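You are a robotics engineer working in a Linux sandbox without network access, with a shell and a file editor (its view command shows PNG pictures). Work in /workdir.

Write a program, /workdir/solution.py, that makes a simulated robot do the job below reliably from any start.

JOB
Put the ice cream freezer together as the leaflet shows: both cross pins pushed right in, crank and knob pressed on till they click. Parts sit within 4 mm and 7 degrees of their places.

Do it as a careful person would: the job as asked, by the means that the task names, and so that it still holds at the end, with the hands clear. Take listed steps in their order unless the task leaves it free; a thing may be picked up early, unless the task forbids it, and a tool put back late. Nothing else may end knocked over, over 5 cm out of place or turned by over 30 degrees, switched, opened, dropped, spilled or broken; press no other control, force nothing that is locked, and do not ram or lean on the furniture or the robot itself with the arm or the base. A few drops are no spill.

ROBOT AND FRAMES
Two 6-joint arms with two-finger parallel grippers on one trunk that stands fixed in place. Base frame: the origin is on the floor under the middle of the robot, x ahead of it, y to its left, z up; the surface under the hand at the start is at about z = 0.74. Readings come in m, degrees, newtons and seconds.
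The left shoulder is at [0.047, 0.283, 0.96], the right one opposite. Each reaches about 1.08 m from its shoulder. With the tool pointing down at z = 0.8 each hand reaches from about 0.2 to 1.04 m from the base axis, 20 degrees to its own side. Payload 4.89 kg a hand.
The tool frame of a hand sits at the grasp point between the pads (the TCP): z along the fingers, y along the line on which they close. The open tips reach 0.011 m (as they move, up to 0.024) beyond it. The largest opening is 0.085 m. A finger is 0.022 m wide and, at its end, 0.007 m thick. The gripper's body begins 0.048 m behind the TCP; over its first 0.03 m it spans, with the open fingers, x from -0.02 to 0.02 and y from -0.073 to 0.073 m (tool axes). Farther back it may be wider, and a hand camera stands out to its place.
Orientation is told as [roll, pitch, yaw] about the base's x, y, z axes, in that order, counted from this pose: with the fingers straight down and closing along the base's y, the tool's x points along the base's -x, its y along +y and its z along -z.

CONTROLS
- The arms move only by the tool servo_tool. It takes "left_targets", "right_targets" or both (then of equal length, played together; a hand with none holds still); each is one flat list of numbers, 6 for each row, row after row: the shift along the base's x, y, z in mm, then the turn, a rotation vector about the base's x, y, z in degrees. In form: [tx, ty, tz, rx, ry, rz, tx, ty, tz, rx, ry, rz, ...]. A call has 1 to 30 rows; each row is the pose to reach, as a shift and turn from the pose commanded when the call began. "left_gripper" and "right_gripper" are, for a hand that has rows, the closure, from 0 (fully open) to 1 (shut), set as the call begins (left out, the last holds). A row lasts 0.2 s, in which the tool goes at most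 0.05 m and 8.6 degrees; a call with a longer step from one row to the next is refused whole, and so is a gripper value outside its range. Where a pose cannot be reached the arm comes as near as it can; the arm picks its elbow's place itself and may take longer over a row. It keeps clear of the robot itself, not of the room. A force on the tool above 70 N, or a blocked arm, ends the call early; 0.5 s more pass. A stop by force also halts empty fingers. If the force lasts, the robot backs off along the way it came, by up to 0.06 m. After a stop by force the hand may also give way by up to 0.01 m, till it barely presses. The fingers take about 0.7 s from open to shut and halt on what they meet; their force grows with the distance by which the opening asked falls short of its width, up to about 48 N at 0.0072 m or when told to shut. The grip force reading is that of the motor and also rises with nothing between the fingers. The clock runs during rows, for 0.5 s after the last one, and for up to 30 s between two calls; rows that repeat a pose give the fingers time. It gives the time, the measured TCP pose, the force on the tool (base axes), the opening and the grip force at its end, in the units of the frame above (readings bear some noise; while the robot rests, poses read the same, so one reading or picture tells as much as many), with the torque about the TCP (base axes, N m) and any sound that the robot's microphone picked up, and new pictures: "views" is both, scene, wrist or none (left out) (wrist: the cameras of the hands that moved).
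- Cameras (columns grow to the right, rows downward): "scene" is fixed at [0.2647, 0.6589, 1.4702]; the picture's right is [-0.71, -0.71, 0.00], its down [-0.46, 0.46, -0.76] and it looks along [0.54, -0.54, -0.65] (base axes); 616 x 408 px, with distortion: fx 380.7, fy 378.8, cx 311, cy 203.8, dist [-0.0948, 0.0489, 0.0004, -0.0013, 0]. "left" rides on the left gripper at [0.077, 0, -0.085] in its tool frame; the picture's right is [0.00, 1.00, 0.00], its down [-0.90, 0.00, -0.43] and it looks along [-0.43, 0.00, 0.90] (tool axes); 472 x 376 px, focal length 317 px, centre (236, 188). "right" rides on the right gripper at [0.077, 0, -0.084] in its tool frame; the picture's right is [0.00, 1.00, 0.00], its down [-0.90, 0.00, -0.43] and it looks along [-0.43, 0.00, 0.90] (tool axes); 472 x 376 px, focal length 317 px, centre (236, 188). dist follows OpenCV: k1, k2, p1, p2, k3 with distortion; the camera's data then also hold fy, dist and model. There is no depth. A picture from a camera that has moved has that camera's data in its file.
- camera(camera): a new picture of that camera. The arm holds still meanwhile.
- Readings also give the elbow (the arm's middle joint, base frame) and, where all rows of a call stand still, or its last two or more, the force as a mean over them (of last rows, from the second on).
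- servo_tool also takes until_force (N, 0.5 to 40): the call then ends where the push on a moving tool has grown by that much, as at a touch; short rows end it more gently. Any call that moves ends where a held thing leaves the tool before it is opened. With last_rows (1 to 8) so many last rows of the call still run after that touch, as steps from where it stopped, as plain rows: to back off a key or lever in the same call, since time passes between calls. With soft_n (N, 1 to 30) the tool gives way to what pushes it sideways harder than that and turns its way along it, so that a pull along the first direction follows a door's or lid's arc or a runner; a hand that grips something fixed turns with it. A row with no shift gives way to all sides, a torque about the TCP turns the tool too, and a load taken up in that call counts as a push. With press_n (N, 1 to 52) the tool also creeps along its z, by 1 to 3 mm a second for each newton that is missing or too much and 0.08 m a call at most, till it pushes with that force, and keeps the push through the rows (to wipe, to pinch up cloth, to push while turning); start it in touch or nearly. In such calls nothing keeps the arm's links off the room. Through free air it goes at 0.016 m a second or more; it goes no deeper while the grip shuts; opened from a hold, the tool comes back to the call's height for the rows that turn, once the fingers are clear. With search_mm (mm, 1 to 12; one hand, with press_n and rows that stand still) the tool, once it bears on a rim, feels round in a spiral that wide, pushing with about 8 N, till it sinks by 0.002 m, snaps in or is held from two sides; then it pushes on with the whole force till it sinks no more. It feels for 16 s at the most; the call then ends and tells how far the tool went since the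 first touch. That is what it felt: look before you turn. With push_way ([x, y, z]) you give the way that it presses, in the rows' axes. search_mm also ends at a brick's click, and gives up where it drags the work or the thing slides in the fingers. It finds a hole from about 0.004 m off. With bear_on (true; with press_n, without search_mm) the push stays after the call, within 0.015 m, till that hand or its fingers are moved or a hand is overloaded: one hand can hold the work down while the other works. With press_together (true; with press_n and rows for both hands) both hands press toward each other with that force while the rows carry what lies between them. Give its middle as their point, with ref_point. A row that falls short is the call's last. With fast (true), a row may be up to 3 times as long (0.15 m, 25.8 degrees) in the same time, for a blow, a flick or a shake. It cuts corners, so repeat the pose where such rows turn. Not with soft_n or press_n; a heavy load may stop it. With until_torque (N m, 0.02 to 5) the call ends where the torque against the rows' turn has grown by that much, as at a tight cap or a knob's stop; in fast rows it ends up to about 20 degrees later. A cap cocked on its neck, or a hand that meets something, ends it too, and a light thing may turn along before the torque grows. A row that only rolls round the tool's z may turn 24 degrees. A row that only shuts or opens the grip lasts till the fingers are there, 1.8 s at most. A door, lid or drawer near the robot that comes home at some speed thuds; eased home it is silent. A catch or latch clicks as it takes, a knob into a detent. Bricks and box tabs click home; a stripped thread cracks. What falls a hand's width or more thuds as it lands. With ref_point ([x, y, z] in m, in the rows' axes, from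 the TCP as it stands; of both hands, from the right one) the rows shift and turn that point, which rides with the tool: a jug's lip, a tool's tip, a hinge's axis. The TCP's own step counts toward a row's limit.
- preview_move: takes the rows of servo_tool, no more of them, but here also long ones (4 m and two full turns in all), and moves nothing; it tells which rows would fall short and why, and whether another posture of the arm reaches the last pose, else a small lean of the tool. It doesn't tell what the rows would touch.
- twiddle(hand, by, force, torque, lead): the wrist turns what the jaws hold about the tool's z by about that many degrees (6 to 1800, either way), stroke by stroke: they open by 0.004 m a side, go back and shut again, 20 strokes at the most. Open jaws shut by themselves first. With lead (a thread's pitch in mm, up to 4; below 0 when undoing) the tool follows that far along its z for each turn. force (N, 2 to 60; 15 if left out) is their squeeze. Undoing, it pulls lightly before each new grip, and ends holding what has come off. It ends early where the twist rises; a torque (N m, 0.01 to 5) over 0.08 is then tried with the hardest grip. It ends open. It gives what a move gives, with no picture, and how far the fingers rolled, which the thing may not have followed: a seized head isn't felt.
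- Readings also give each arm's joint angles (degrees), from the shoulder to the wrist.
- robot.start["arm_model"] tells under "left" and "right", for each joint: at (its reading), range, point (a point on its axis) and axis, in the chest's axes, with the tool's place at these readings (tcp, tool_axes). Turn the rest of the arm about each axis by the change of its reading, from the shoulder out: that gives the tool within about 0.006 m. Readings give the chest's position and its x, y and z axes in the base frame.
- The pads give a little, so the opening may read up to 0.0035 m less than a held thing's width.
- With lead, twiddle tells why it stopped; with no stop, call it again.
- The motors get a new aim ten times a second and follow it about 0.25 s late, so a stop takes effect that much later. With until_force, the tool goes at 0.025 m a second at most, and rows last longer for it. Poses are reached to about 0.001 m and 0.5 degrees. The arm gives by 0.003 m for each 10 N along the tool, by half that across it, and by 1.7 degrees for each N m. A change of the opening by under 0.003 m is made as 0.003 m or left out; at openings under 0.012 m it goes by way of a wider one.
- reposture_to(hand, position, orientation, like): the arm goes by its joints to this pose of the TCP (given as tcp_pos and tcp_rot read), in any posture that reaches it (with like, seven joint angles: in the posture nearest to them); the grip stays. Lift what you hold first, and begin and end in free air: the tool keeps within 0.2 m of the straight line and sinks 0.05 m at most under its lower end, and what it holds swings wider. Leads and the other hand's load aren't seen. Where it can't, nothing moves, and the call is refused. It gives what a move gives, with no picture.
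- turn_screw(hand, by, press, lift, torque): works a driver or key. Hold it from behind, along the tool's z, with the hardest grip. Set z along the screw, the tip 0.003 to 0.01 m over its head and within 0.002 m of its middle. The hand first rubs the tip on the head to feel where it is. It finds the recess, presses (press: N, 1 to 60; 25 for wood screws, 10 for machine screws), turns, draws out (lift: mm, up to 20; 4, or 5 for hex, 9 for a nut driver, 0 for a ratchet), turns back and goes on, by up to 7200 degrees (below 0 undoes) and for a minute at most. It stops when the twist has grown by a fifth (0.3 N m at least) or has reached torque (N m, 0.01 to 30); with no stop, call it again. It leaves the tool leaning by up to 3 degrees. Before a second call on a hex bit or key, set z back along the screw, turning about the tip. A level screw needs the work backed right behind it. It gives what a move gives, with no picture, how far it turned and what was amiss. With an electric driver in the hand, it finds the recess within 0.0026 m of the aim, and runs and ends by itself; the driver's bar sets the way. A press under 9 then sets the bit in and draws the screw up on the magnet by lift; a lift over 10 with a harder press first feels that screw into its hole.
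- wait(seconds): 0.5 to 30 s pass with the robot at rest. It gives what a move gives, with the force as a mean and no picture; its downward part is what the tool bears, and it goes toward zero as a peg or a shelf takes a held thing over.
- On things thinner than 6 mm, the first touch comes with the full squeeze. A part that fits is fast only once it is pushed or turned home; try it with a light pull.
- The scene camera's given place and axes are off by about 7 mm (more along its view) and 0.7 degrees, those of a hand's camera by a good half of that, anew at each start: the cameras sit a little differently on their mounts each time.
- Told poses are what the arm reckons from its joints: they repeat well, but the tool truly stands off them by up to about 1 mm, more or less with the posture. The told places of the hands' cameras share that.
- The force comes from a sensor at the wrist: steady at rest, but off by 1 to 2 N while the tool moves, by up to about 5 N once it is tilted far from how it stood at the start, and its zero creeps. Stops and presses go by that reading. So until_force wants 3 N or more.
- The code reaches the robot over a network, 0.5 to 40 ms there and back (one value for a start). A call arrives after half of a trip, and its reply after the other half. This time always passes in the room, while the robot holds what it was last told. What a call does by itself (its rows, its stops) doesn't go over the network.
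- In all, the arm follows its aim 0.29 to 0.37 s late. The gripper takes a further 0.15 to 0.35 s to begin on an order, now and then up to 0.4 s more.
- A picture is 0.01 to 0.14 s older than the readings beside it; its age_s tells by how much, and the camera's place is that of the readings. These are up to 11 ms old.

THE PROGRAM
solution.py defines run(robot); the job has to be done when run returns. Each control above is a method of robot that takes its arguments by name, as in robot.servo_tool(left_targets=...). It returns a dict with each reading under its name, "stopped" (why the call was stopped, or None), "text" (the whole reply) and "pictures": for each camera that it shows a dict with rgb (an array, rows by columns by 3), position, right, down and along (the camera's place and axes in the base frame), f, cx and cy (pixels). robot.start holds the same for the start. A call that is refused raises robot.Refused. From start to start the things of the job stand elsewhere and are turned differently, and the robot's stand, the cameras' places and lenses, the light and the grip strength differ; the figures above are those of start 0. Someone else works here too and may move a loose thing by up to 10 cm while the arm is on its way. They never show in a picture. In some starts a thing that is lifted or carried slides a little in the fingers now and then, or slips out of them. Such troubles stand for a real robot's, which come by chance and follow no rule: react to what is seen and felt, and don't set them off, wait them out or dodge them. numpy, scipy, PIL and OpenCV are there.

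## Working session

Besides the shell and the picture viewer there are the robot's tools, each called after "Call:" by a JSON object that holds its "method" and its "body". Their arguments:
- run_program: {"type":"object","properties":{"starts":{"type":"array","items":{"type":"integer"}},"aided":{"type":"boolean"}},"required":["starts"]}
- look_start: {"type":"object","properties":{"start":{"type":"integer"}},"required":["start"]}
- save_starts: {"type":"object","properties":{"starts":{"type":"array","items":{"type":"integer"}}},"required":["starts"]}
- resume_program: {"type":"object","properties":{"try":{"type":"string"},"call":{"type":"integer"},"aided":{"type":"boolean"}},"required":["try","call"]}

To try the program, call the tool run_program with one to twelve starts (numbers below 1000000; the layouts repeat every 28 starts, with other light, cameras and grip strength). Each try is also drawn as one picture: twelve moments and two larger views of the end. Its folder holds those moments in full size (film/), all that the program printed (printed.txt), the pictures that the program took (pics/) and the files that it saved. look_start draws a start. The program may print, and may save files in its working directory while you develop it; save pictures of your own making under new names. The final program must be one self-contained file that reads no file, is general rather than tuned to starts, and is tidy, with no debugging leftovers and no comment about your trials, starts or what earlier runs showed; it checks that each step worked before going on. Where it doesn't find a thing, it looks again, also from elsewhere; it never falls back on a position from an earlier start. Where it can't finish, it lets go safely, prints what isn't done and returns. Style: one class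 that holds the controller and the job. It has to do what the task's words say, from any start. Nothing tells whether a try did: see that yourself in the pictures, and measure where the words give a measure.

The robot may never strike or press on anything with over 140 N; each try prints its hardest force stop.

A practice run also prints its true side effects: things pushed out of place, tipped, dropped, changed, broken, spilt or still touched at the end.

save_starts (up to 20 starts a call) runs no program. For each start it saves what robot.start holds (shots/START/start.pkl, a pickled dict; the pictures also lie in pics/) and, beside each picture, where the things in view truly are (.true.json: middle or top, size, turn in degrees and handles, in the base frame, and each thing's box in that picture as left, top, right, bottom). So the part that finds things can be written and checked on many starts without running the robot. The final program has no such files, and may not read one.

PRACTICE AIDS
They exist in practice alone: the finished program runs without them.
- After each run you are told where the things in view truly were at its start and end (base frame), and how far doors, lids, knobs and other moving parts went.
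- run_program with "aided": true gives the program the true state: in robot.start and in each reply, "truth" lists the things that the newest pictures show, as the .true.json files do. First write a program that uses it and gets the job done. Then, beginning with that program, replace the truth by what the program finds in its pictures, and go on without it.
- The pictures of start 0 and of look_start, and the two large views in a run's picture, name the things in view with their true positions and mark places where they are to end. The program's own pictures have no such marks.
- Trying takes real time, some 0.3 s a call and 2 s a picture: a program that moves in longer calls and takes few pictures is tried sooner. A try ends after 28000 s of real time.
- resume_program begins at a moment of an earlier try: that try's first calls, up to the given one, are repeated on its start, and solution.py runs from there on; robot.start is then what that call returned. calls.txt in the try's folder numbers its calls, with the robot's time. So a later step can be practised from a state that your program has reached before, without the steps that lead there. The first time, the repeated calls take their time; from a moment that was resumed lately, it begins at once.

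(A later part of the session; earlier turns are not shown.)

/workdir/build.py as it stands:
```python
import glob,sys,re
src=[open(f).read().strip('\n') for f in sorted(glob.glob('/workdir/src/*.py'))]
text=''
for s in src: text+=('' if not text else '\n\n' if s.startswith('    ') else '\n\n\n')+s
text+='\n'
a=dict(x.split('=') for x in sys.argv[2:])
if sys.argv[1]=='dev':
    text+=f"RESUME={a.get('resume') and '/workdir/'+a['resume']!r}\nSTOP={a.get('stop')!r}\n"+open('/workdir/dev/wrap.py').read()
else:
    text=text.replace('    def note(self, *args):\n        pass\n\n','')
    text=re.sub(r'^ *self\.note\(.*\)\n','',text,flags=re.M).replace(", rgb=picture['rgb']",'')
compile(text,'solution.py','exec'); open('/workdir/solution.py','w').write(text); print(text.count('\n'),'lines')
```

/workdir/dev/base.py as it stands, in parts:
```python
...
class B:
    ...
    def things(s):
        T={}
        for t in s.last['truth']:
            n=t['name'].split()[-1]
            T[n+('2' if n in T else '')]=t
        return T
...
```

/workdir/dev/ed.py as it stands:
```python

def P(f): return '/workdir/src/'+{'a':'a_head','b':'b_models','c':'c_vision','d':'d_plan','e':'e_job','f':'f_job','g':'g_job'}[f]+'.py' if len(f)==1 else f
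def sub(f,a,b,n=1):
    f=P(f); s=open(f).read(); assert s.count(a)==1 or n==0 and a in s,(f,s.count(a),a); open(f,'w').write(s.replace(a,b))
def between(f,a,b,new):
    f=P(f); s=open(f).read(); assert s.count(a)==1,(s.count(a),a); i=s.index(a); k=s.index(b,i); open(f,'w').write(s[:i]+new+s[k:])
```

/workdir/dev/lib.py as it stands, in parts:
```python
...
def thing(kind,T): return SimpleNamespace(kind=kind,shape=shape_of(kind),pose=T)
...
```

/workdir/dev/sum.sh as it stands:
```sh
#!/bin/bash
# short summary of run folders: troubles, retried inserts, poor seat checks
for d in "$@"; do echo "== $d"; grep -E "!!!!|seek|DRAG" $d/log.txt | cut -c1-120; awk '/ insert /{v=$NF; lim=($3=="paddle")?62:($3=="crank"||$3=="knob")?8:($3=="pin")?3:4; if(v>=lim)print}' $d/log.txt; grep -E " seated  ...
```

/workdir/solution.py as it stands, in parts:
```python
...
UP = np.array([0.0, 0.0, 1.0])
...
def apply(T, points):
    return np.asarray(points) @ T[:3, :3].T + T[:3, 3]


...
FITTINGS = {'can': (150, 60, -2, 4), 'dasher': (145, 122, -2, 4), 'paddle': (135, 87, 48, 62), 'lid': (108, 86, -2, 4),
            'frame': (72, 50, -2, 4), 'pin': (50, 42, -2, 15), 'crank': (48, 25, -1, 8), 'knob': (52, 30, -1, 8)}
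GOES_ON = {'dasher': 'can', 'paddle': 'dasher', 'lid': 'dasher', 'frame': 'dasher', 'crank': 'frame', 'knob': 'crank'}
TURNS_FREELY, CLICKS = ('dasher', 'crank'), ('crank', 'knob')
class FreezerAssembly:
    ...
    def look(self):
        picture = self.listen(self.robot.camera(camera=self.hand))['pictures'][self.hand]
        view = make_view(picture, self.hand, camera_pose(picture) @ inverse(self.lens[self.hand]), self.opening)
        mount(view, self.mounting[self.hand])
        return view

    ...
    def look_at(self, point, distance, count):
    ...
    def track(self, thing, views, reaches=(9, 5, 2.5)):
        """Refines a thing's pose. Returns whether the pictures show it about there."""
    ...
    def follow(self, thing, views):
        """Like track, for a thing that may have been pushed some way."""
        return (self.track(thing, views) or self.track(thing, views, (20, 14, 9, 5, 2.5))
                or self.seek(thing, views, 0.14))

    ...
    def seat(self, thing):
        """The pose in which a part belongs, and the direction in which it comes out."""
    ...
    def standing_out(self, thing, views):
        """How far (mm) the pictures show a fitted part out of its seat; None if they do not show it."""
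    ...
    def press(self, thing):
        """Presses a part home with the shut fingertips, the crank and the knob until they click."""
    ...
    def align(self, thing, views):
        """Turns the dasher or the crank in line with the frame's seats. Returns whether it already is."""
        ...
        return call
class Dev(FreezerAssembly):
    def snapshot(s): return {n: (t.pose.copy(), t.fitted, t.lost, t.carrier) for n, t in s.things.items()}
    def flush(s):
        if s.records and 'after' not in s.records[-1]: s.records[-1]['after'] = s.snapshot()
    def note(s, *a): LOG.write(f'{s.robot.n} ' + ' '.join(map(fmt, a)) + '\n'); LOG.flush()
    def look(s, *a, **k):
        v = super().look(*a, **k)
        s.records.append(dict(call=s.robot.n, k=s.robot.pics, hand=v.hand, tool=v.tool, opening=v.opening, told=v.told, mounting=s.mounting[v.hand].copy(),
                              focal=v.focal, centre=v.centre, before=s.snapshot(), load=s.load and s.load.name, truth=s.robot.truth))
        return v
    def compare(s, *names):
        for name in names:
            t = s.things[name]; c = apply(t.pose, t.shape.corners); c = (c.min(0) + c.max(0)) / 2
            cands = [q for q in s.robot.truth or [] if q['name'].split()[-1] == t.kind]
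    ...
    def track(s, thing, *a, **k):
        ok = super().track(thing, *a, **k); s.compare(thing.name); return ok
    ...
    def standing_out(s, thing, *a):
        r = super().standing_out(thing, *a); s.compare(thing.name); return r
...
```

```bash
cd /workdir && grep -E "plan|insert|seated|pressed|!!!!|set " runs/035_start76/log.txt | cut -c1-130 | head -30; python build.py dev resume=runs/034_start75/state_154.pkl stop=frame
```

```text
205 plan pin 1 0 1.26 right <791 -246 768 lean0 yaw6> <723 102 925 lean0 yaw-0>
222 !!!! RuntimeError('as it is held now, the pin 1 does not reach its seat')
226 set [0.7 0.1 -0.8 0.2 0.1 0.3]
233 plan pin 1 0 1.37 right <725 -257 767 lean0 yaw30> <723 102 925 lean0 yaw-0>
254 insert pin 1 0.34
257 seated pin 1 0.97 0.58 1.10 | err [-1.0 -1.1 0.1] y90 t178 z897
257 plan pin 2 0 1.23 right <636 -153 767 lean0 yaw12> <722 -75 926 lean0 yaw-1>
276 insert pin 2 1.26
279 seated pin 2 1.00 0.58 1.99 | err [-0.7 -0.5 0.1] y-90 t2 z896
279 plan crank 1 10.87 right <815 -228 767 lean40 yaw3> <810 -257 774 lean50 yaw-60>
293 set [0.5 0.4 1.5 0.4 0.1 -0.1]
296 plan crank 0 0.79 right <803 -244 773 lean0 yaw30> <760 12 956 lean0 yaw91>
315 insert crank 1.78
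318 seated crank 0.71 0.99 1.92 | err [0.4 0.7 0.7] y-90 t0 z924
325 pressed crank -1.33 True
327 plan knob 1 8.71 right <635 -296 768 lean35 yaw18> <736 -256 785 lean50 yaw-60>
341 set [-0.8 0.0 -1.6 0.1 0.3 0.0]
344 plan knob 0 -0.25 right <729 -246 791 lean0 yaw1> <761 -54 982 lean0 yaw15>
362 insert knob 1.04
365 seated knob 0.94 0.99 3.77 | err [-1.8 -0.7 3.2] y-33 t0 z933
369 pressed knob -0.98 True
374 seated pin 1 0.99 0.73 2.07 | err [-2.5 0.2 -0.1] y90 t177 z896
374 seated pin 2 0.91 0.73 2.95 | err [-2.6 0.8 -0.2] y-89 t14 z895
1946 lines
```

Call:
{"method": "resume_program", "body": {"try": "034_start75", "call": 154, "aided": true}}

```text
start 75: the program ran to its end; ended at 387 s after 44 calls; force stops 0; side effects: none; picture: runs/036_start75/film.png
truly, at the start (base frame, m): ice cream freezer tub middle [0.877, 0.109, 0.828], turned -2.0 degrees; cream can middle [0.673, 0.002, 0.798], turned -34.0 degrees; freezer dasher middle [0.913, 0.518, 0.831], turned 35.0 degrees; beech paddle middle [0.943, 0.33, 0.804], turned -97.0 degrees; beech paddle middle [0.998, 0.323, 0.804], turned -97.0 degrees; can lid middle [0.701, 0.153, 0.756], turned 104.0 degrees; crank frame middle [0.838, -0.385, 0.752], turned -153.0 degrees; cross pin middle [0.704, -0.113, 0.748], turned -54.0 degrees; cross pin middle [0.831, -0.218, 0.748], turned 104.0 degrees; freezer crank middle [0.84, -0.105, 0.756], turned -64.0 degrees; crank knob middle [0.653, -0.283, 0.753], turned 89.0 degrees
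truly, at the end (base frame, m): ice cream freezer tub middle [0.731, 0.101, 0.828], turned -90.0 degrees; cream can middle [0.731, 0.102, 0.812], turned -54.0 degrees; freezer dasher middle [0.73, 0.102, 0.849], turned 88.0 degrees; can lid middle [0.731, 0.102, 0.878], turned 60.0 degrees; crank frame middle [0.838, -0.385, 0.752], turned -153.0 degrees; cross pin middle [0.704, -0.113, 0.748], turned -54.0 degrees; cross pin middle [0.831, -0.218, 0.748], turned 104.0 degrees; freezer crank middle [0.84, -0.105, 0.756], turned -64.0 degrees; crank knob middle [0.653, -0.283, 0.753], turned 89.0 degrees
Stopped (dev stop). Not done: frame, pin 1, pin 2, crank, knob.
calls 198 pics 16 t 387 cpu 7 MB 164
```

```bash
cd /workdir && python build.py dev resume=runs/034_start76/state_205.pkl stop=crank && python - <<'E'
s=open('solution.py').read()
s=s.replace("'pin': (50, 42, -2, 15)","'pin': (50, 42, 12, 15)")
s=s.replace("class Dev(FreezerAssembly):\n","class Dev(FreezerAssembly):\n    skipped=0\n    def press(s, thing):\n        if thing.name=='pin 2' and not s.skipped: s.skipped=1; return\n        super().press(thing)\n")
open('solution.py','w').write(s)
E
```

```text
1946 lines
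```

Call:
{"method": "resume_program", "body": {"try": "034_start76", "call": 205, "aided": true}}

```text
start 76: the program ran to its end; ended at 585 s after 107 calls; force stops 0; side effects: none; picture: runs/037_start76/film.png
truly, at the start (base frame, m): ice cream freezer tub middle [0.844, 0.001, 0.828], turned -113.0 degrees; cream can middle [0.694, 0.244, 0.798], turned -137.0 degrees; freezer dasher middle [0.872, 0.197, 0.831], turned -32.0 degrees; beech paddle middle [0.955, 0.309, 0.804], turned -63.0 degrees; beech paddle middle [1.005, 0.334, 0.804], turned -63.0 degrees; can lid middle [0.702, 0.389, 0.756], turned -122.0 degrees; crank frame middle [0.923, -0.287, 0.752], turned -86.0 degrees; cross pin middle [0.683, -0.072, 0.748], turned -176.0 degrees; cross pin middle [0.661, -0.147, 0.748], turned -79.0 degrees; freezer crank middle [0.835, -0.258, 0.752], turned -86.0 degrees; crank knob middle [0.655, -0.29, 0.753], turned 17.0 degrees
truly, at the end (base frame, m): ice cream freezer tub middle [0.762, 0.013, 0.828], turned -90.0 degrees; cream can middle [0.763, 0.013, 0.812], turned -128.0 degrees; freezer dasher middle [0.763, 0.013, 0.849], turned -95.0 degrees; can lid middle [0.762, 0.013, 0.878], turned -164.0 degrees; crank frame middle [0.762, 0.013, 0.91], turned 90.0 degrees; cross pin middle [0.751, 0.101, 0.906], turned 91.0 degrees; cross pin middle [0.75, -0.075, 0.906], turned -90.0 degrees; freezer crank middle [0.835, -0.258, 0.752], turned -86.0 degrees; crank knob middle [0.655, -0.29, 0.753], turned 17.0 degrees
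Trying again: as it is held now, the pin 1 does not reach its seat
Stopped (dev stop). Not done: crank, knob.
calls 312 pics 37 t 585 cpu 9 MB 161
```

```bash
cd /workdir && grep -E "plan|insert|seated|pressed|!!!!|set |closed" runs/037_start76/log.txt | cut -c1-130 | head -30
```

```text
205 plan pin 1 0 -0.24 right <794 -246 768 lean0 yaw6> <726 102 925 lean0 yaw-0>
213 closed 16.80 16.60
222 !!!! RuntimeError('as it is held now, the pin 1 does not reach its seat')
226 set [-0.2 -0.1 -1.2 -0.1 0.1 -0.0]
233 plan pin 1 0 0.04 right <724 -257 767 lean10 yaw30> <723 101 925 lean10 yaw-0>
241 closed 16.40 16.60
253 insert pin 1 12.38
256 seated pin 1 0.95 0.73 13.74 | err [-1.4 0.0 1.1] y90 t176 z895
259 pressed pin 1 -0.87 False
261 seated pin 1 0.00 0.00 -0.00 | err [-1.3 0.0 0.4] y90 t165 z895
261 plan pin 2 0 -0.28 right <639 -152 767 lean0 yaw12> <725 -74 925 lean0 yaw-1>
269 closed 16.40 16.60
280 insert pin 2 12.57
283 seated pin 2 0.92 0.66 14.22 | err [-1.5 0.3 1.2] y-92 t4 z895
284 seated pin 2 0.96 0.66 13.56 | err [-1.2 0.4 0.8] y-92 t4 z895
284 plan pin 2 0 -0.27 right <711 -74 925 lean0 yaw-1> <724 -74 925 lean0 yaw-2>
291 closed 16.80 16.60
302 insert pin 2 12.51
305 seated pin 2 0.97 0.64 12.73 | err [-0.8 0.6 1.1] y-92 t3 z895
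308 pressed pin 2 0.05 False
310 seated pin 2 0.00 0.00 0.05 | err [-0.7 0.1 0.1] y-90 t15 z895
```

```bash
cd /workdir/dev && python - <<'E'
from ed import *
between('g', "    def install(", "        seat, way = self.seat(thing)\n        move = self.next_move", '''    def check_seat(self, thing):
        """Looks at a fitted part. Returns how far (mm) it stands out of its seat, and the views."""
        tub, views = self.things['tub'], [self.look()]
        self.track(tub, views)
        out = self.standing_out(thing, views)
        if out is None:
            views = self.look_at(apply(thing.pose, thing.shape.middle) + UP * 0.05, 0.28, 2)
            self.follow(tub, views)
            out = self.standing_out(thing, views)
        if out is None:
            thing.lost = True
            raise RuntimeError(f'the {thing.name} is not in its seat')
        return out, views

    def install(self, name):
        """Takes the next step toward having a part in its seat. Returns whether it is seen to be there."""
        thing = self.things[name]
        if thing.fitted:
            out, views = self.check_seat(thing)
            if thing.kind in CLICKS and not self.clicked:
                self.press(thing)
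                views = [self.look()]
            elif thing.kind in ('paddle', 'pin') and out > 2.5:
                self.press(thing)
                out, views = self.check_seat(thing)
            if out < (4.5 if thing.kind == 'pin' else 6) or thing.kind in CLICKS:
                turning = [other for other in (thing, self.things[thing.carrier]) if other.kind in TURNS_FREELY]
                return all(self.align(other, views) for other in turning)
''')
E
cd .. && python build.py dev resume=runs/034_start76/state_205.pkl stop=crank && python - <<'E'
s=open('solution.py').read()
s=s.replace("'pin': (50, 42, -2, 15)","'pin': (50, 42, 12, 15)")
open('solution.py','w').write(s)
E
```

```text
1952 lines
```

Call:
{"method": "resume_program", "body": {"try": "034_start76", "call": 205, "aided": true}}

```text
start 76: the program ran to its end; ended at 575 s after 93 calls; force stops 0; side effects: none; picture: runs/038_start76/film.png
truly, at the start (base frame, m): ice cream freezer tub middle [0.844, 0.001, 0.828], turned -113.0 degrees; cream can middle [0.694, 0.244, 0.798], turned -137.0 degrees; freezer dasher middle [0.872, 0.197, 0.831], turned -32.0 degrees; beech paddle middle [0.955, 0.309, 0.804], turned -63.0 degrees; beech paddle middle [1.005, 0.334, 0.804], turned -63.0 degrees; can lid middle [0.702, 0.389, 0.756], turned -122.0 degrees; crank frame middle [0.923, -0.287, 0.752], turned -86.0 degrees; cross pin middle [0.683, -0.072, 0.748], turned -176.0 degrees; cross pin middle [0.661, -0.147, 0.748], turned -79.0 degrees; freezer crank middle [0.835, -0.258, 0.752], turned -86.0 degrees; crank knob middle [0.655, -0.29, 0.753], turned 17.0 degrees
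truly, at the end (base frame, m): ice cream freezer tub middle [0.761, 0.013, 0.828], turned -90.0 degrees; cream can middle [0.762, 0.013, 0.812], turned -127.0 degrees; freezer dasher middle [0.762, 0.013, 0.849], turned -94.0 degrees; can lid middle [0.761, 0.013, 0.878], turned -163.0 degrees; crank frame middle [0.761, 0.012, 0.91], turned 90.0 degrees; cross pin middle [0.749, 0.1, 0.906], turned 91.0 degrees; cross pin middle [0.75, -0.075, 0.906], turned -89.0 degrees; freezer crank middle [0.835, -0.258, 0.752], turned -86.0 degrees; crank knob middle [0.655, -0.29, 0.753], turned 17.0 degrees
Trying again: as it is held now, the pin 1 does not reach its seat
Stopped (dev stop). Not done: crank, knob.
calls 298 pics 32 t 575 cpu 9 MB 163
```

```bash
cd /workdir && grep -E "plan|insert|seated|pressed|!!!!|set |closed" runs/038_start76/log.txt | cut -c1-130 | tail -12
```

```text
253 insert pin 1 12.35
256 seated pin 1 0.95 0.73 13.80 | err [-1.3 0.1 1.2] y90 t176 z895
259 pressed pin 1 -0.28 False
261 seated pin 1 0.00 0.00 -0.00 | err [-0.2 -0.4 0.3] y90 t176 z896
265 seated pin 1 0.92 1.22 0.70 | err [-0.7 -0.6 0.1] y90 t176 z896
265 plan pin 2 0 -0.28 right <639 -152 767 lean0 yaw12> <725 -75 925 lean0 yaw-1>
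273 closed 16.40 16.60
284 insert pin 2 12.14
287 seated pin 2 0.94 0.73 13.26 | err [-1.3 -0.3 0.9] y-91 t4 z895
290 pressed pin 2 0.15 False
292 seated pin 2 0.00 0.00 0.15 | err [-0.8 -1.6 0.2] y-89 t15 z895
296 seated pin 2 0.77 1.35 0.49 | err [-0.8 -1.7 0.4] y-89 t15 z895
```

```bash
cd /workdir && python build.py dev && cd dev && cat slips.py | head -30 && python slips.py 2>&1 | tail -50 | cut -c1-170
```

```text
1952 lines
import glob,re
for d in sorted(glob.glob('/workdir/runs/0*')):
    try: L=open(d+'/log.txt').read().split('\n')
    except: continue
    for i,l in enumerate(L):
        m=re.search(r"!!!! RuntimeError\('the (.*) slipped out",l)
        if not m: continue
        n=m[1]
        g=max(k for k in range(i) if ' closed ' in L[k]); mv=[x for x in L[g-1:i] if x.startswith('   [')]
        P=lambda x: list(map(float,re.search(r' p (\S+) (\S+) (\S+) r',x).groups()))
        a,b=P(mv[0]),P(mv[-2]); 
        nxt=[x for x in L[i:i+60] if re.match(r'\d+ (seek|track|seated) '+n,x)]
        good=[x for x in nxt if float(x.split(n)[1].split()[0])>0.42][:1]
        print(d.split('/')[-1],n,'from',[round(v) for v in a[:2]],'calls',len(mv)-2,'dxy %.0f dz %.0f'%(((a[0]-b[0])**2+(a[1]-b[1])**2)**.5,b[2]-a[2]),'->',re.sub(r'\[.*\|','',good[0])[:70] if good else None)
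018_start2 lid from [720, 355] calls 1 dxy 0 dz 30 -> 119 seek lid 0.81 <721 346 739 lean0 yaw-180>
019_start1 tub from [820, -59] calls 1 dxy 1 dz 30 -> 37 seek tub 0.70 <738 27 738 lean0 yaw-54>
019_start1 dasher from [959, 138] calls 1 dxy 0 dz 30 -> 86 seek dasher 0.83 <958 139 740 lean0 yaw-76>
019_start1 pin 1 from [745, -276] calls 1 dxy 0 dz 29 -> 256 seek pin 1 0.87 <837 -233 748 lean90 yaw-77>
019_start1 pin 2 from [687, -157] calls 1 dxy 1 dz 30 -> 289 seek pin 2 0.84 <743 -204 748 lean90 yaw-107>
019_start3 pin 1 from [672, -67] calls 0 dxy 0 dz 0 -> 169 seek pin 1 0.82 <650 -78 748 lean90 yaw-171>
019_start5 frame from [912, -317] calls 1 dxy 0 dz 30 -> 148 seek frame 0.89 <929 -311 739 lean0 yaw-76>
019_start7 crank from [753, -273] calls 0 dxy 0 dz 0 -> 269 seek crank 0.80 <754 -260 740 lean0 yaw46>
023_start1 frame from [884, -318] calls 2 dxy 1 dz 230 -> 168 track frame 0.59 1.01  err [0.4 -0.8 -0.1] y-100 t0 z740
023_start2 dasher from [986, 57] calls 2 dxy 12 dz 130 -> 97 seek dasher 0.76 <989 55 740 lean0 yaw176>
023_start2 lid from [719, 355] calls 2 dxy 173 dz 231 -> 178 seek lid 0.83 <723 243 740 lean0 yaw-179>
025_start34 tub from [789, 112] calls 2 dxy 21 dz 30 -> 42 seek tub 0.80 <829 49 739 lean0 yaw-179>
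025_start37 dasher from [869, 159] calls 1 dxy 0 dz 30 -> 115 track dasher 0.92 1.00  err [-1.1 -0.8 0.0] y154 t0 z740
025_start37 pin 1 from [701, -325] calls 1 dxy 0 dz 31 -> 239 seek pin 1 0.87 <711 -348 748 lean90 yaw-92>
028_start42 crank from [727, -222] calls 2 dxy 33 dz 40 -> 260 seek crank 0.73 <758 -195 740 lean0 yaw120>
028_start48 pin 2 from [675, 22] calls 3 dxy 272 dz 39 -> 64 seek pin 2 0.87 <754 -235 748 lean90 yaw90>
028_start48 tub from [768, -31] calls 2 dxy 69 dz 30 -> 87 seek tub 0.82 <768 6 739 lean0 yaw-92>
028_start48 can from [694, 244] calls 2 dxy 10 dz 204 -> 117 seek can 0.83 <742 253 779 lean90 yaw-80>
028_start48 paddle 1 from [996, 330] calls 2 dxy 185 dz 215 -> 195 seek paddle 1 0.87 <829 163 743 lean90 yaw-42>
028_start48 paddle 1 from [852, 267] calls 1 dxy 0 dz 30 -> 281 track paddle 1 0.99 1.00  err [-0.5 -0.2 -0.0] y-44 t90 z740
029_start50 dasher from [998, 147] calls 2 dxy 1 dz 132 -> 91 seek dasher 0.82 <1049 109 776 lean81 yaw-121>
029_start51 pin 1 from [744, -263] calls 1 dxy 0 dz 30 -> 228 seek pin 1 0.89 <731 -250 748 lean90 yaw-11>
029_start51 crank from [831, -298] calls 2 dxy 112 dz 30 -> 290 seek crank 0.73 <708 -304 753 lean90 yaw-106>
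029_start53 pin 1 from [685, -318] calls 2 dxy 0 dz 149 -> 240 seek pin 1 0.82 <676 -330 760 lean0 yaw173>
029_start53 pin 2 from [719, -228] calls 2 dxy 117 dz 157 -> 310 seek pin 2 0.91 <679 -146 748 lean90 yaw-175>
029_start53 crank from [798, -234] calls 2 dxy 59 dz 37 -> 374 seek crank 0.69 <852 -251 753 lean90 yaw32>
029_start54 lid from [788, 337] calls 2 dxy 15 dz 231 -> 167 seek lid 0.90 <790 338 740 lean0 yaw180>
029_start54 crank from [743, -357] calls 1 dxy 0 dz 30 -> 293 seek crank 0.80 <766 -334 740 lean0 yaw138>
029_start56 dasher from [754, 116] calls 1 dxy 0 dz 31 -> 62 track dasher 0.92 1.01  err [-1.2 -0.5 0.0] y-166 t0 z740
029_start56 crank from [843, -274] calls 2 dxy 0 dz 124 -> 393 seek crank 0.72 <830 -294 753 lean90 yaw-63>
029_start56 crank from [701, -226] calls 2 dxy 0 dz 173 -> 433 seek crank 0.76 <629 -282 740 lean0 yaw-129>
029_start56 crank from [629, -283] calls 2 dxy 90 dz 230 -> 452 seek crank 0.78 <743 -210 740 lean0 yaw64>
029_start57 pin 2 from [687, -157] calls 2 dxy 5 dz 157 -> 229 seek pin 2 0.87 <749 -184 748 lean90 yaw165>
029_start57 crank from [758, -213] calls 2 dxy 115 dz 231 -> 301 seek crank 0.73 <779 -133 753 lean90 yaw-128>
032_start59 tub from [878, 96] calls 1 dxy 0 dz 30 -> 54 track tub 0.86 0.99  err [0.2 -0.1 -0.5] y-4 t0 z740
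032_start59 dasher from [760, 480] calls 2 dxy 15 dz 202 -> 113 seek dasher 0.82 <738 440 774 lean89 yaw80>
032_start61 lid from [735, 429] calls 2 dxy 0 dz 145 -> 152 track lid 0.90 1.01  err [0.4 0.7 -0.2] y-40 t0 z740
032_start62 can from [766, 234] calls 2 dxy 70 dz 204 -> 62 seek can 0.88 <793 258 778 lean90 yaw7>
032_start62 crank from [747, -263] calls 2 dxy 157 dz 230 -> 317 seek crank 0.80 <933 -177 739 lean0 yaw16>
032_start62 knob from [702, -346] calls 2 dxy 29 dz 49 -> 370 seek knob 0.89 <690 -298 751 lean85 yaw139>
032_start66 pin 1 from [792, -88] calls 2 dxy 5 dz 226 -> 200 seek pin 1 0.80 <834 -79 760 lean0 yaw-160>
032_start66 crank from [759, -145] calls 2 dxy 130 dz 231 -> None
034_start68 dasher from [721, -500] calls 1 dxy 0 dz 31 -> 154 track dasher 0.91 0.97  err [-0.1 -0.8 -0.0] y-90 t0 z740
034_start68 paddle 1 from [947, 341] calls 2 dxy 353 dz 215 -> 192 seek paddle 1 0.91 <777 75 743 lean90 yaw71>
034_start70 lid from [937, 226] calls 1 dxy 0 dz 30 -> 157 track lid 0.87 1.00  err [0.2 0.1 -0.2] y-10 t0 z740
034_start74 can from [731, 499] calls 2 dxy 376 dz 204 -> 79 seek can 0.82 <784 252 779 lean90 yaw-42>
034_start74 frame from [824, -402] calls 2 dxy 37 dz 229 -> 226 seek frame 0.89 <827 -401 739 lean0 yaw-59>
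034_start74 crank from [808, -181] calls 2 dxy 26 dz 43 -> 317 seek crank 0.78 <807 -164 740 lean0 yaw88>
034_start76 pin 1 from [682, -50] calls 3 dxy 213 dz 30 -> 42 seek pin 1 0.75 <807 -244 749 lean90 yaw-84>
```

Call:
{"method": "run_program", "body": {"starts": [77,78,79,80,81,82,83,84,85], "aided": true}}

```text
start 77: the program ran to its end; ended at 650 s after 332 calls; force stops 0; side effects: none; picture: runs/039_start77/film.png
truly, at the start (base frame, m): ice cream freezer tub middle [0.836, 0.06, 0.828], turned -68.0 degrees; cream can middle [0.871, 0.299, 0.798], turned -33.0 degrees; freezer dasher middle [0.992, 0.276, 0.831], turned -122.0 degrees; beech paddle middle [0.806, 0.401, 0.804], turned -84.0 degrees; beech paddle middle [0.861, 0.407, 0.804], turned -84.0 degrees; can lid middle [0.751, 0.562, 0.756], turned 45.0 degrees; crank frame middle [0.929, -0.275, 0.752], turned -14.0 degrees; cross pin middle [0.668, -0.082, 0.748], turned -88.0 degrees; cross pin middle [0.668, -0.14, 0.748], turned -115.0 degrees; freezer crank middle [0.815, -0.164, 0.752], turned 135.0 degrees; crank knob middle [0.739, -0.303, 0.753], turned 88.0 degrees; paddle holder middle [0.833, 0.404, 0.758], turned -84.0 degrees
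truly, at the end (base frame, m): ice cream freezer tub middle [0.75, 0.111, 0.828], turned -90.0 degrees; cream can middle [0.75, 0.111, 0.812], turned -74.0 degrees; can lid middle [0.749, 0.112, 0.878], turned 4.0 degrees; crank frame middle [0.75, 0.111, 0.91], turned 90.0 degrees; cross pin middle [0.737, 0.199, 0.906], turned -90.0 degrees; cross pin middle [0.738, 0.024, 0.906], turned -90.0 degrees; freezer crank middle [0.75, 0.08, 0.939], turned -89.0 degrees; crank knob middle [0.75, 0.046, 0.954], turned -152.0 degrees
The freezer is put together.
calls 332 pics 117 t 650 cpu 82 MB 243

start 78: the program ran to its end; ended at 545 s after 288 calls; force stops 0; side effects: none; picture: runs/039_start78/film.png
truly, at the start (base frame, m): ice cream freezer tub middle [0.789, -0.019, 0.828], turned -161.0 degrees; cream can middle [0.678, 0.177, 0.798], turned -156.0 degrees; freezer dasher middle [1.005, 0.143, 0.831], turned 59.0 degrees; beech paddle middle [0.828, 0.308, 0.804], turned -62.0 degrees; beech paddle middle [0.877, 0.334, 0.804], turned -62.0 degrees; can lid middle [1.052, 0.266, 0.756], turned 84.0 degrees; crank frame middle [0.895, -0.392, 0.752], turned 4.0 degrees; cross pin middle [0.773, -0.286, 0.748], turned -170.0 degrees; cross pin middle [0.78, -0.207, 0.748], turned 163.0 degrees; freezer crank middle [0.875, -0.217, 0.756], turned -125.0 degrees; crank knob middle [0.7, -0.232, 0.753], turned 102.0 degrees
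truly, at the end (base frame, m): ice cream freezer tub middle [0.753, 0.019, 0.828], turned -90.0 degrees; cream can middle [0.753, 0.019, 0.812], turned -134.0 degrees; can lid middle [0.754, 0.018, 0.878], turned 60.0 degrees; crank frame middle [0.753, 0.018, 0.91], turned 90.0 degrees; cross pin middle [0.741, 0.106, 0.906], turned -90.0 degrees; cross pin middle [0.741, -0.069, 0.906], turned -91.0 degrees; freezer crank middle [0.754, -0.013, 0.939], turned -89.0 degrees; crank knob middle [0.754, -0.047, 0.954], turned -166.0 degrees
The freezer is put together.
calls 288 pics 100 t 545 cpu 79 MB 243

start 79: the program ran to its end; ended at 677 s after 354 calls; force stops 0; side effects: none; picture: runs/039_start79/film.png
truly, at the start (base frame, m): ice cream freezer tub middle [0.843, -0.027, 0.828], turned -85.0 degrees; cream can middle [0.74, 0.176, 0.798], turned -176.0 degrees; freezer dasher middle [0.904, 0.15, 0.831], turned -117.0 degrees; beech paddle middle [0.813, 0.288, 0.804], turned -87.0 degrees; beech paddle middle [0.869, 0.292, 0.804], turned -87.0 degrees; can lid middle [0.678, 0.336, 0.756], turned 160.0 degrees; crank frame middle [0.92, -0.266, 0.752], turned -89.0 degrees; cross pin middle [0.7, -0.024, 0.748], turned 168.0 degrees; cross pin middle [0.75, -0.24, 0.748], turned -13.0 degrees; freezer crank middle [0.821, -0.267, 0.752], turned 97.0 degrees; crank knob middle [0.741, -0.403, 0.753], turned 72.0 degrees
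truly, at the end (base frame, m): ice cream freezer tub middle [0.721, -0.019, 0.828], turned -90.0 degrees; cream can middle [0.721, -0.019, 0.812], turned -166.0 degrees; can lid middle [0.721, -0.019, 0.878], turned 127.0 degrees; crank frame middle [0.721, -0.019, 0.91], turned -90.0 degrees; cross pin middle [0.71, -0.107, 0.906], turned -90.0 degrees; cross pin middle [0.708, 0.069, 0.906], turned -89.0 degrees; freezer crank middle [0.721, -0.051, 0.939], turned -89.0 degrees; crank knob middle [0.721, -0.085, 0.954], turned -163.0 degrees
Trying again: the fingers missed the pin 2
The freezer is put together.
calls 354 pics 125 t 677 cpu 91 MB 243

start 80: the program ran to its end; ended at 634 s after 353 calls; force stops 0; side effects: none; picture: runs/039_start80/film.png
truly, at the start (base frame, m): ice cream freezer tub middle [0.826, 0.037, 0.828], turned -89.0 degrees; cream can middle [0.778, 0.226, 0.798], turned 15.0 degrees; freezer dasher middle [0.959, 0.238, 0.831], turned 83.0 degrees; beech paddle middle [0.833, 0.357, 0.804], turned -65.0 degrees; beech paddle middle [0.884, 0.381, 0.804], turned -65.0 degrees; can lid middle [0.722, 0.402, 0.756], turned -176.0 degrees; crank frame middle [0.93, -0.261, 0.752], turned 110.0 degrees; cross pin middle [0.647, -0.137, 0.748], turned 163.0 degrees; cross pin middle [0.701, -0.256, 0.748], turned -70.0 degrees; freezer crank middle [0.777, -0.156, 0.752], turned 176.0 degrees; crank knob middle [0.777, -0.422, 0.753], turned 42.0 degrees; paddle holder middle [0.858, 0.369, 0.758], turned -65.0 degrees
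truly, at the end (base frame, m): ice cream freezer tub middle [0.75, 0.05, 0.828], turned -90.0 degrees; cream can middle [0.749, 0.05, 0.812], turned -51.0 degrees; can lid middle [0.749, 0.05, 0.878], turned 137.0 degrees; crank frame middle [0.75, 0.049, 0.91], turned -90.0 degrees; cross pin middle [0.739, -0.038, 0.906], turned -90.0 degrees; cross pin middle [0.738, 0.138, 0.906], turned -89.0 degrees; freezer crank middle [0.75, 0.018, 0.939], turned -89.0 degrees; crank knob middle [0.751, -0.016, 0.954], turned -35.0 degrees
The freezer is put together.
calls 353 pics 124 t 634 cpu 85 MB 243

start 81: the program ran to its end; ended at 687 s after 358 calls; force stops 0; side effects: none; picture: runs/039_start81/film.png
truly, at the start (base frame, m): ice cream freezer tub middle [0.8, -0.062, 0.828], turned -94.0 degrees; cream can middle [1.053, 0.131, 0.798], turned -22.0 degrees; freezer dasher middle [0.771, 0.108, 0.831], turned -159.0 degrees; beech paddle middle [0.879, 0.256, 0.804], turned -89.0 degrees; beech paddle middle [0.935, 0.257, 0.804], turned -89.0 degrees; can lid middle [0.701, 0.311, 0.756], turned -61.0 degrees; crank frame middle [0.873, -0.503, 0.752], turned 75.0 degrees; cross pin middle [0.694, -0.231, 0.748], turned 96.0 degrees; cross pin middle [0.692, -0.295, 0.748], turned -15.0 degrees; freezer crank middle [0.789, -0.268, 0.752], turned -132.0 degrees; crank knob middle [0.755, -0.351, 0.753], turned -9.0 degrees
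truly, at the end (base frame, m): ice cream freezer tub middle [0.73, 0.001, 0.828], turned -90.0 degrees; cream can middle [0.729, 0.002, 0.812], turned -89.0 degrees; can lid middle [0.729, 0.002, 0.878], turned -98.0 degrees; crank frame middle [0.729, 0.001, 0.91], turned -90.0 degrees; cross pin middle [0.716, -0.087, 0.906], turned -90.0 degrees; cross pin middle [0.718, 0.089, 0.906], turned -90.0 degrees; freezer crank middle [0.729, -0.03, 0.939], turned -90.0 degrees; crank knob middle [0.729, -0.064, 0.954], turned -18.0 degrees
The freezer is put together.
calls 358 pics 124 t 687 cpu 84 MB 243

start 82: the program ran to its end; ended at 651 s after 355 calls; force stops 0; side effects: none; picture: runs/039_start82/film.png
truly, at the start (base frame, m): ice cream freezer tub middle [0.859, -0.023, 0.828], turned -101.0 degrees; cream can middle [0.681, 0.026, 0.798], turned 31.0 degrees; freezer dasher middle [0.952, 0.159, 0.831], turned 90.0 degrees; beech paddle middle [0.888, 0.282, 0.804], turned -81.0 degrees; beech paddle middle [0.943, 0.291, 0.804], turned -81.0 degrees; can lid middle [0.788, 0.337, 0.756], turned 11.0 degrees; crank frame middle [0.926, -0.338, 0.752], turned -84.0 degrees; cross pin middle [0.631, -0.117, 0.748], turned 142.0 degrees; cross pin middle [0.786, -0.272, 0.748], turned -102.0 degrees; freezer crank middle [0.778, -0.367, 0.752], turned -45.0 degrees; crank knob middle [0.684, -0.254, 0.753], turned -61.0 degrees; paddle holder middle [0.916, 0.287, 0.758], turned -81.0 degrees
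truly, at the end (base frame, m): ice cream freezer tub middle [0.751, 0.05, 0.828], turned -91.0 degrees; cream can middle [0.751, 0.05, 0.812], turned 53.0 degrees; can lid middle [0.751, 0.05, 0.878], turned -24.0 degrees; crank frame middle [0.751, 0.05, 0.91], turned 89.0 degrees; cross pin middle [0.74, 0.138, 0.906], turned -91.0 degrees; cross pin middle [0.738, -0.038, 0.906], turned -90.0 degrees; freezer crank middle [0.752, 0.018, 0.939], turned -89.0 degrees; crank knob middle [0.752, -0.016, 0.954], turned -31.0 degrees
The freezer is put together.
calls 355 pics 124 t 651 cpu 84 MB 244

start 83: the program ran to its end; ended at 604 s after 319 calls; force stops 0; side effects: none; picture: runs/039_start83/film.png
truly, at the start (base frame, m): ice cream freezer tub middle [0.835, -0.032, 0.828], turned -91.0 degrees; cream can middle [0.672, 0.026, 0.798], turned -152.0 degrees; freezer dasher middle [0.812, 0.216, 0.831], turned 136.0 degrees; beech paddle middle [0.866, 0.361, 0.804], turned -88.0 degrees; beech paddle middle [0.922, 0.363, 0.804], turned -88.0 degrees; can lid middle [0.688, 0.279, 0.756], turned 55.0 degrees; crank frame middle [0.823, -0.392, 0.752], turned -82.0 degrees; cross pin middle [0.682, -0.191, 0.748], turned 78.0 degrees; cross pin middle [0.725, -0.282, 0.748], turned -133.0 degrees; freezer crank middle [0.889, -0.206, 0.752], turned -173.0 degrees; crank knob middle [0.651, -0.344, 0.753], turned 118.0 degrees
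truly, at the end (base frame, m): ice cream freezer tub middle [0.72, 0.01, 0.828], turned -90.0 degrees; cream can middle [0.72, 0.01, 0.812], turned 180.0 degrees; can lid middle [0.72, 0.01, 0.878], turned 29.0 degrees; crank frame middle [0.72, 0.01, 0.91], turned 90.0 degrees; cross pin middle [0.707, -0.079, 0.906], turned -91.0 degrees; cross pin middle [0.708, 0.097, 0.906], turned -91.0 degrees; freezer crank middle [0.72, -0.022, 0.939], turned -89.0 degrees; crank knob middle [0.721, -0.056, 0.954], turned -165.0 degrees
The freezer is put together.
calls 319 pics 112 t 604 cpu 81 MB 243

start 84: the program ran to its end; ended at 731 s after 377 calls; force stops 0; side effects: none; picture: runs/039_start84/film.png
truly, at the start (base frame, m): ice cream freezer tub middle [1.026, 0.148, 0.828], turned 56.0 degrees; cream can middle [0.715, 0.322, 0.798], turned -132.0 degrees; freezer dasher middle [0.758, 0.118, 0.831], turned -166.0 degrees; beech paddle middle [0.909, 0.378, 0.804], turned -80.0 degrees; beech paddle middle [0.965, 0.388, 0.804], turned -80.0 degrees; can lid middle [0.67, 0.475, 0.756], turned 10.0 degrees; crank frame middle [0.923, -0.14, 0.752], turned -99.0 degrees; cross pin middle [0.688, -0.102, 0.748], turned -168.0 degrees; cross pin middle [0.811, -0.056, 0.748], turned 111.0 degrees; freezer crank middle [0.845, -0.241, 0.752], turned 97.0 degrees; crank knob middle [0.779, -0.315, 0.753], turned 3.0 degrees
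truly, at the end (base frame, m): ice cream freezer tub middle [0.742, 0.081, 0.828], turned -90.0 degrees; cream can middle [0.743, 0.081, 0.812], turned -180.0 degrees; can lid middle [0.743, 0.081, 0.878], turned -29.0 degrees; crank frame middle [0.743, 0.081, 0.91], turned -90.0 degrees; cross pin middle [0.73, 0.168, 0.906], turned -90.0 degrees; cross pin middle [0.731, -0.008, 0.906], turned -90.0 degrees; freezer crank middle [0.743, 0.05, 0.939], turned -89.0 degrees; crank knob middle [0.743, 0.016, 0.954], turned -34.0 degrees
The freezer is put together.
calls 377 pics 132 t 731 cpu 92 MB 243

start 85: the program ran to its end; ended at 718 s after 380 calls; force stops 0; side effects: none; picture: runs/039_start85/film.png
truly, at the start (base frame, m): ice cream freezer tub middle [0.774, 0.009, 0.828], turned 12.0 degrees; cream can middle [0.862, 0.207, 0.798], turned 177.0 degrees; freezer dasher middle [0.964, 0.137, 0.831], turned 101.0 degrees; beech paddle middle [0.813, 0.362, 0.804], turned -59.0 degrees; beech paddle middle [0.861, 0.39, 0.804], turned -59.0 degrees; can lid middle [0.681, 0.336, 0.756], turned -36.0 degrees; crank frame middle [0.884, -0.317, 0.752], turned -102.0 degrees; cross pin middle [0.663, -0.154, 0.748], turned 80.0 degrees; cross pin middle [0.697, -0.223, 0.748], turned 127.0 degrees; freezer crank middle [0.775, -0.163, 0.752], turned -109.0 degrees; crank knob middle [0.742, -0.388, 0.753], turned -130.0 degrees; paddle holder middle [0.837, 0.376, 0.758], turned -59.0 degrees
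truly, at the end (base frame, m): ice cream freezer tub middle [0.709, 0.049, 0.828], turned -89.0 degrees; cream can middle [0.71, 0.05, 0.812], turned -129.0 degrees; can lid middle [0.709, 0.049, 0.878], turned -74.0 degrees; crank frame middle [0.709, 0.049, 0.91], turned -90.0 degrees; cross pin middle [0.697, -0.039, 0.906], turned -89.0 degrees; cross pin middle [0.697, 0.137, 0.906], turned -89.0 degrees; freezer crank middle [0.71, 0.018, 0.939], turned -89.0 degrees; crank knob middle [0.71, -0.016, 0.954], turned -156.0 degrees
Trying again: the can slipped out
The freezer is put together.
calls 380 pics 133 t 718 cpu 94 MB 243
```

```bash
cd /workdir && dev/sum.sh runs/039_* runs/034_start7[0-4] | cut -c1-110; grep -B14 "fingers missed" runs/039_start79/log.txt | cut -c1-130
```

```text
== runs/039_start77
207 seek pin 2 0.87 <659 -136 748 lean90 yaw-116>
315 insert knob 22.80
== runs/039_start78
== runs/039_start79
226 !!!! RuntimeError('the fingers missed the pin 2')
237 seek pin 2 0.86 <740 -264 748 lean90 yaw-173>
== runs/039_start80
222 insert pin 2 34.44
329 insert knob 22.48
334 insert knob 22.19
== runs/039_start81
== runs/039_start82
34 seek can 0.76 <672 -24 740 lean0 yaw-171>
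224 insert pin 1 34.42
== runs/039_start83
== runs/039_start84
129 seated paddle 1 0.40 0.30 1.88 | err [2.3 -0.9 0.5] y-92 t1 z763
369 seated knob 0.88 1.00 4.76 | err [-1.4 0.5 2.1] y-34 t0 z933
== runs/039_start85
58 !!!! RuntimeError('the can slipped out')
69 seek can 0.90 <860 185 779 lean90 yaw124>
370 seated knob 0.89 0.96 4.23 | err [-0.9 -0.5 2.1] y-156 t0 z933
== runs/034_start70
34 seek tub 0.79 <879 51 739 lean0 yaw-179>
150 !!!! RuntimeError('the lid slipped out')
== runs/034_start71
348 insert knob 21.62
134 align dasher 36.84
== runs/034_start72
== runs/034_start73
306 insert knob 21.93
311 insert knob 22.19
== runs/034_start74
74 !!!! RuntimeError('the can slipped out')
79 seek can 0.82 <784 252 779 lean90 yaw-42>
221 !!!! RuntimeError('the frame slipped out')
226 seek frame 0.89 <827 -401 739 lean0 yaw-59>
313 !!!! RuntimeError('the crank slipped out')
317 seek crank 0.78 <807 -164 740 lean0 yaw88>
216 ===== install pin 2 call 216 cpu 79.17
216 plan pin 2 0 1.58 right <676 -300 767 lean0 yaw-91> <684 -107 925 lean0 yaw-0>
   [217] r13 g0.00 p 675.0 -300.4 984.4 r -0 0 -91 F 0 0 -0 w85.1  
   [218] r2 u12 g0.00 p 675.1 -300.1 927.5 r 0 0 -91 F 0 0 0 w85.1  
219 track pin 2 0.98 1.00 [0.2 0.3 -0.1 -0.0 0.0 -0.1] | err [0.7 0.5 0.3] y180 t0 z740
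   [220] r1 g0.59 p 675.1 -300.1 927.6 r 0 0 -91 F 0 0 1 w34.7  
   [221] r3 u12 g0.59 p 675.1 -299.7 827.5 r 0 0 -91 F 0 0 -0 w34.7  
222 track pin 2 0.90 1.00 [-0.3 0.4 0.0 0.0 0.0 -0.2] | err [0.4 0.9 0.3] y180 t0 z740
222 track pin 2 0.93 2.00 [0.1 -0.1 -0.0 -0.0 0.0 0.2] | err [0.5 0.7 0.3] y180 t0 z740
   [223] r5 u5 p 675.7 -299.3 767.5 r 0 0 -91 F 0 0 -0 w34.7  
   [224] r4 g1.00 p 675.7 -299.3 767.5 r 0 0 -91 F 0 0 -0 w0.0  
224 closed 0.00 16.60
   [225] r4 g0.59 p 675.7 -299.3 767.5 r 0 0 -91 F 0 0 -0 w34.7  
   [226] r5  p 675.5 -299.4 827.3 r 0 0 -91 F 0 -0 -0 w34.7  
226 !!!! RuntimeError('the fingers missed the pin 2')
```

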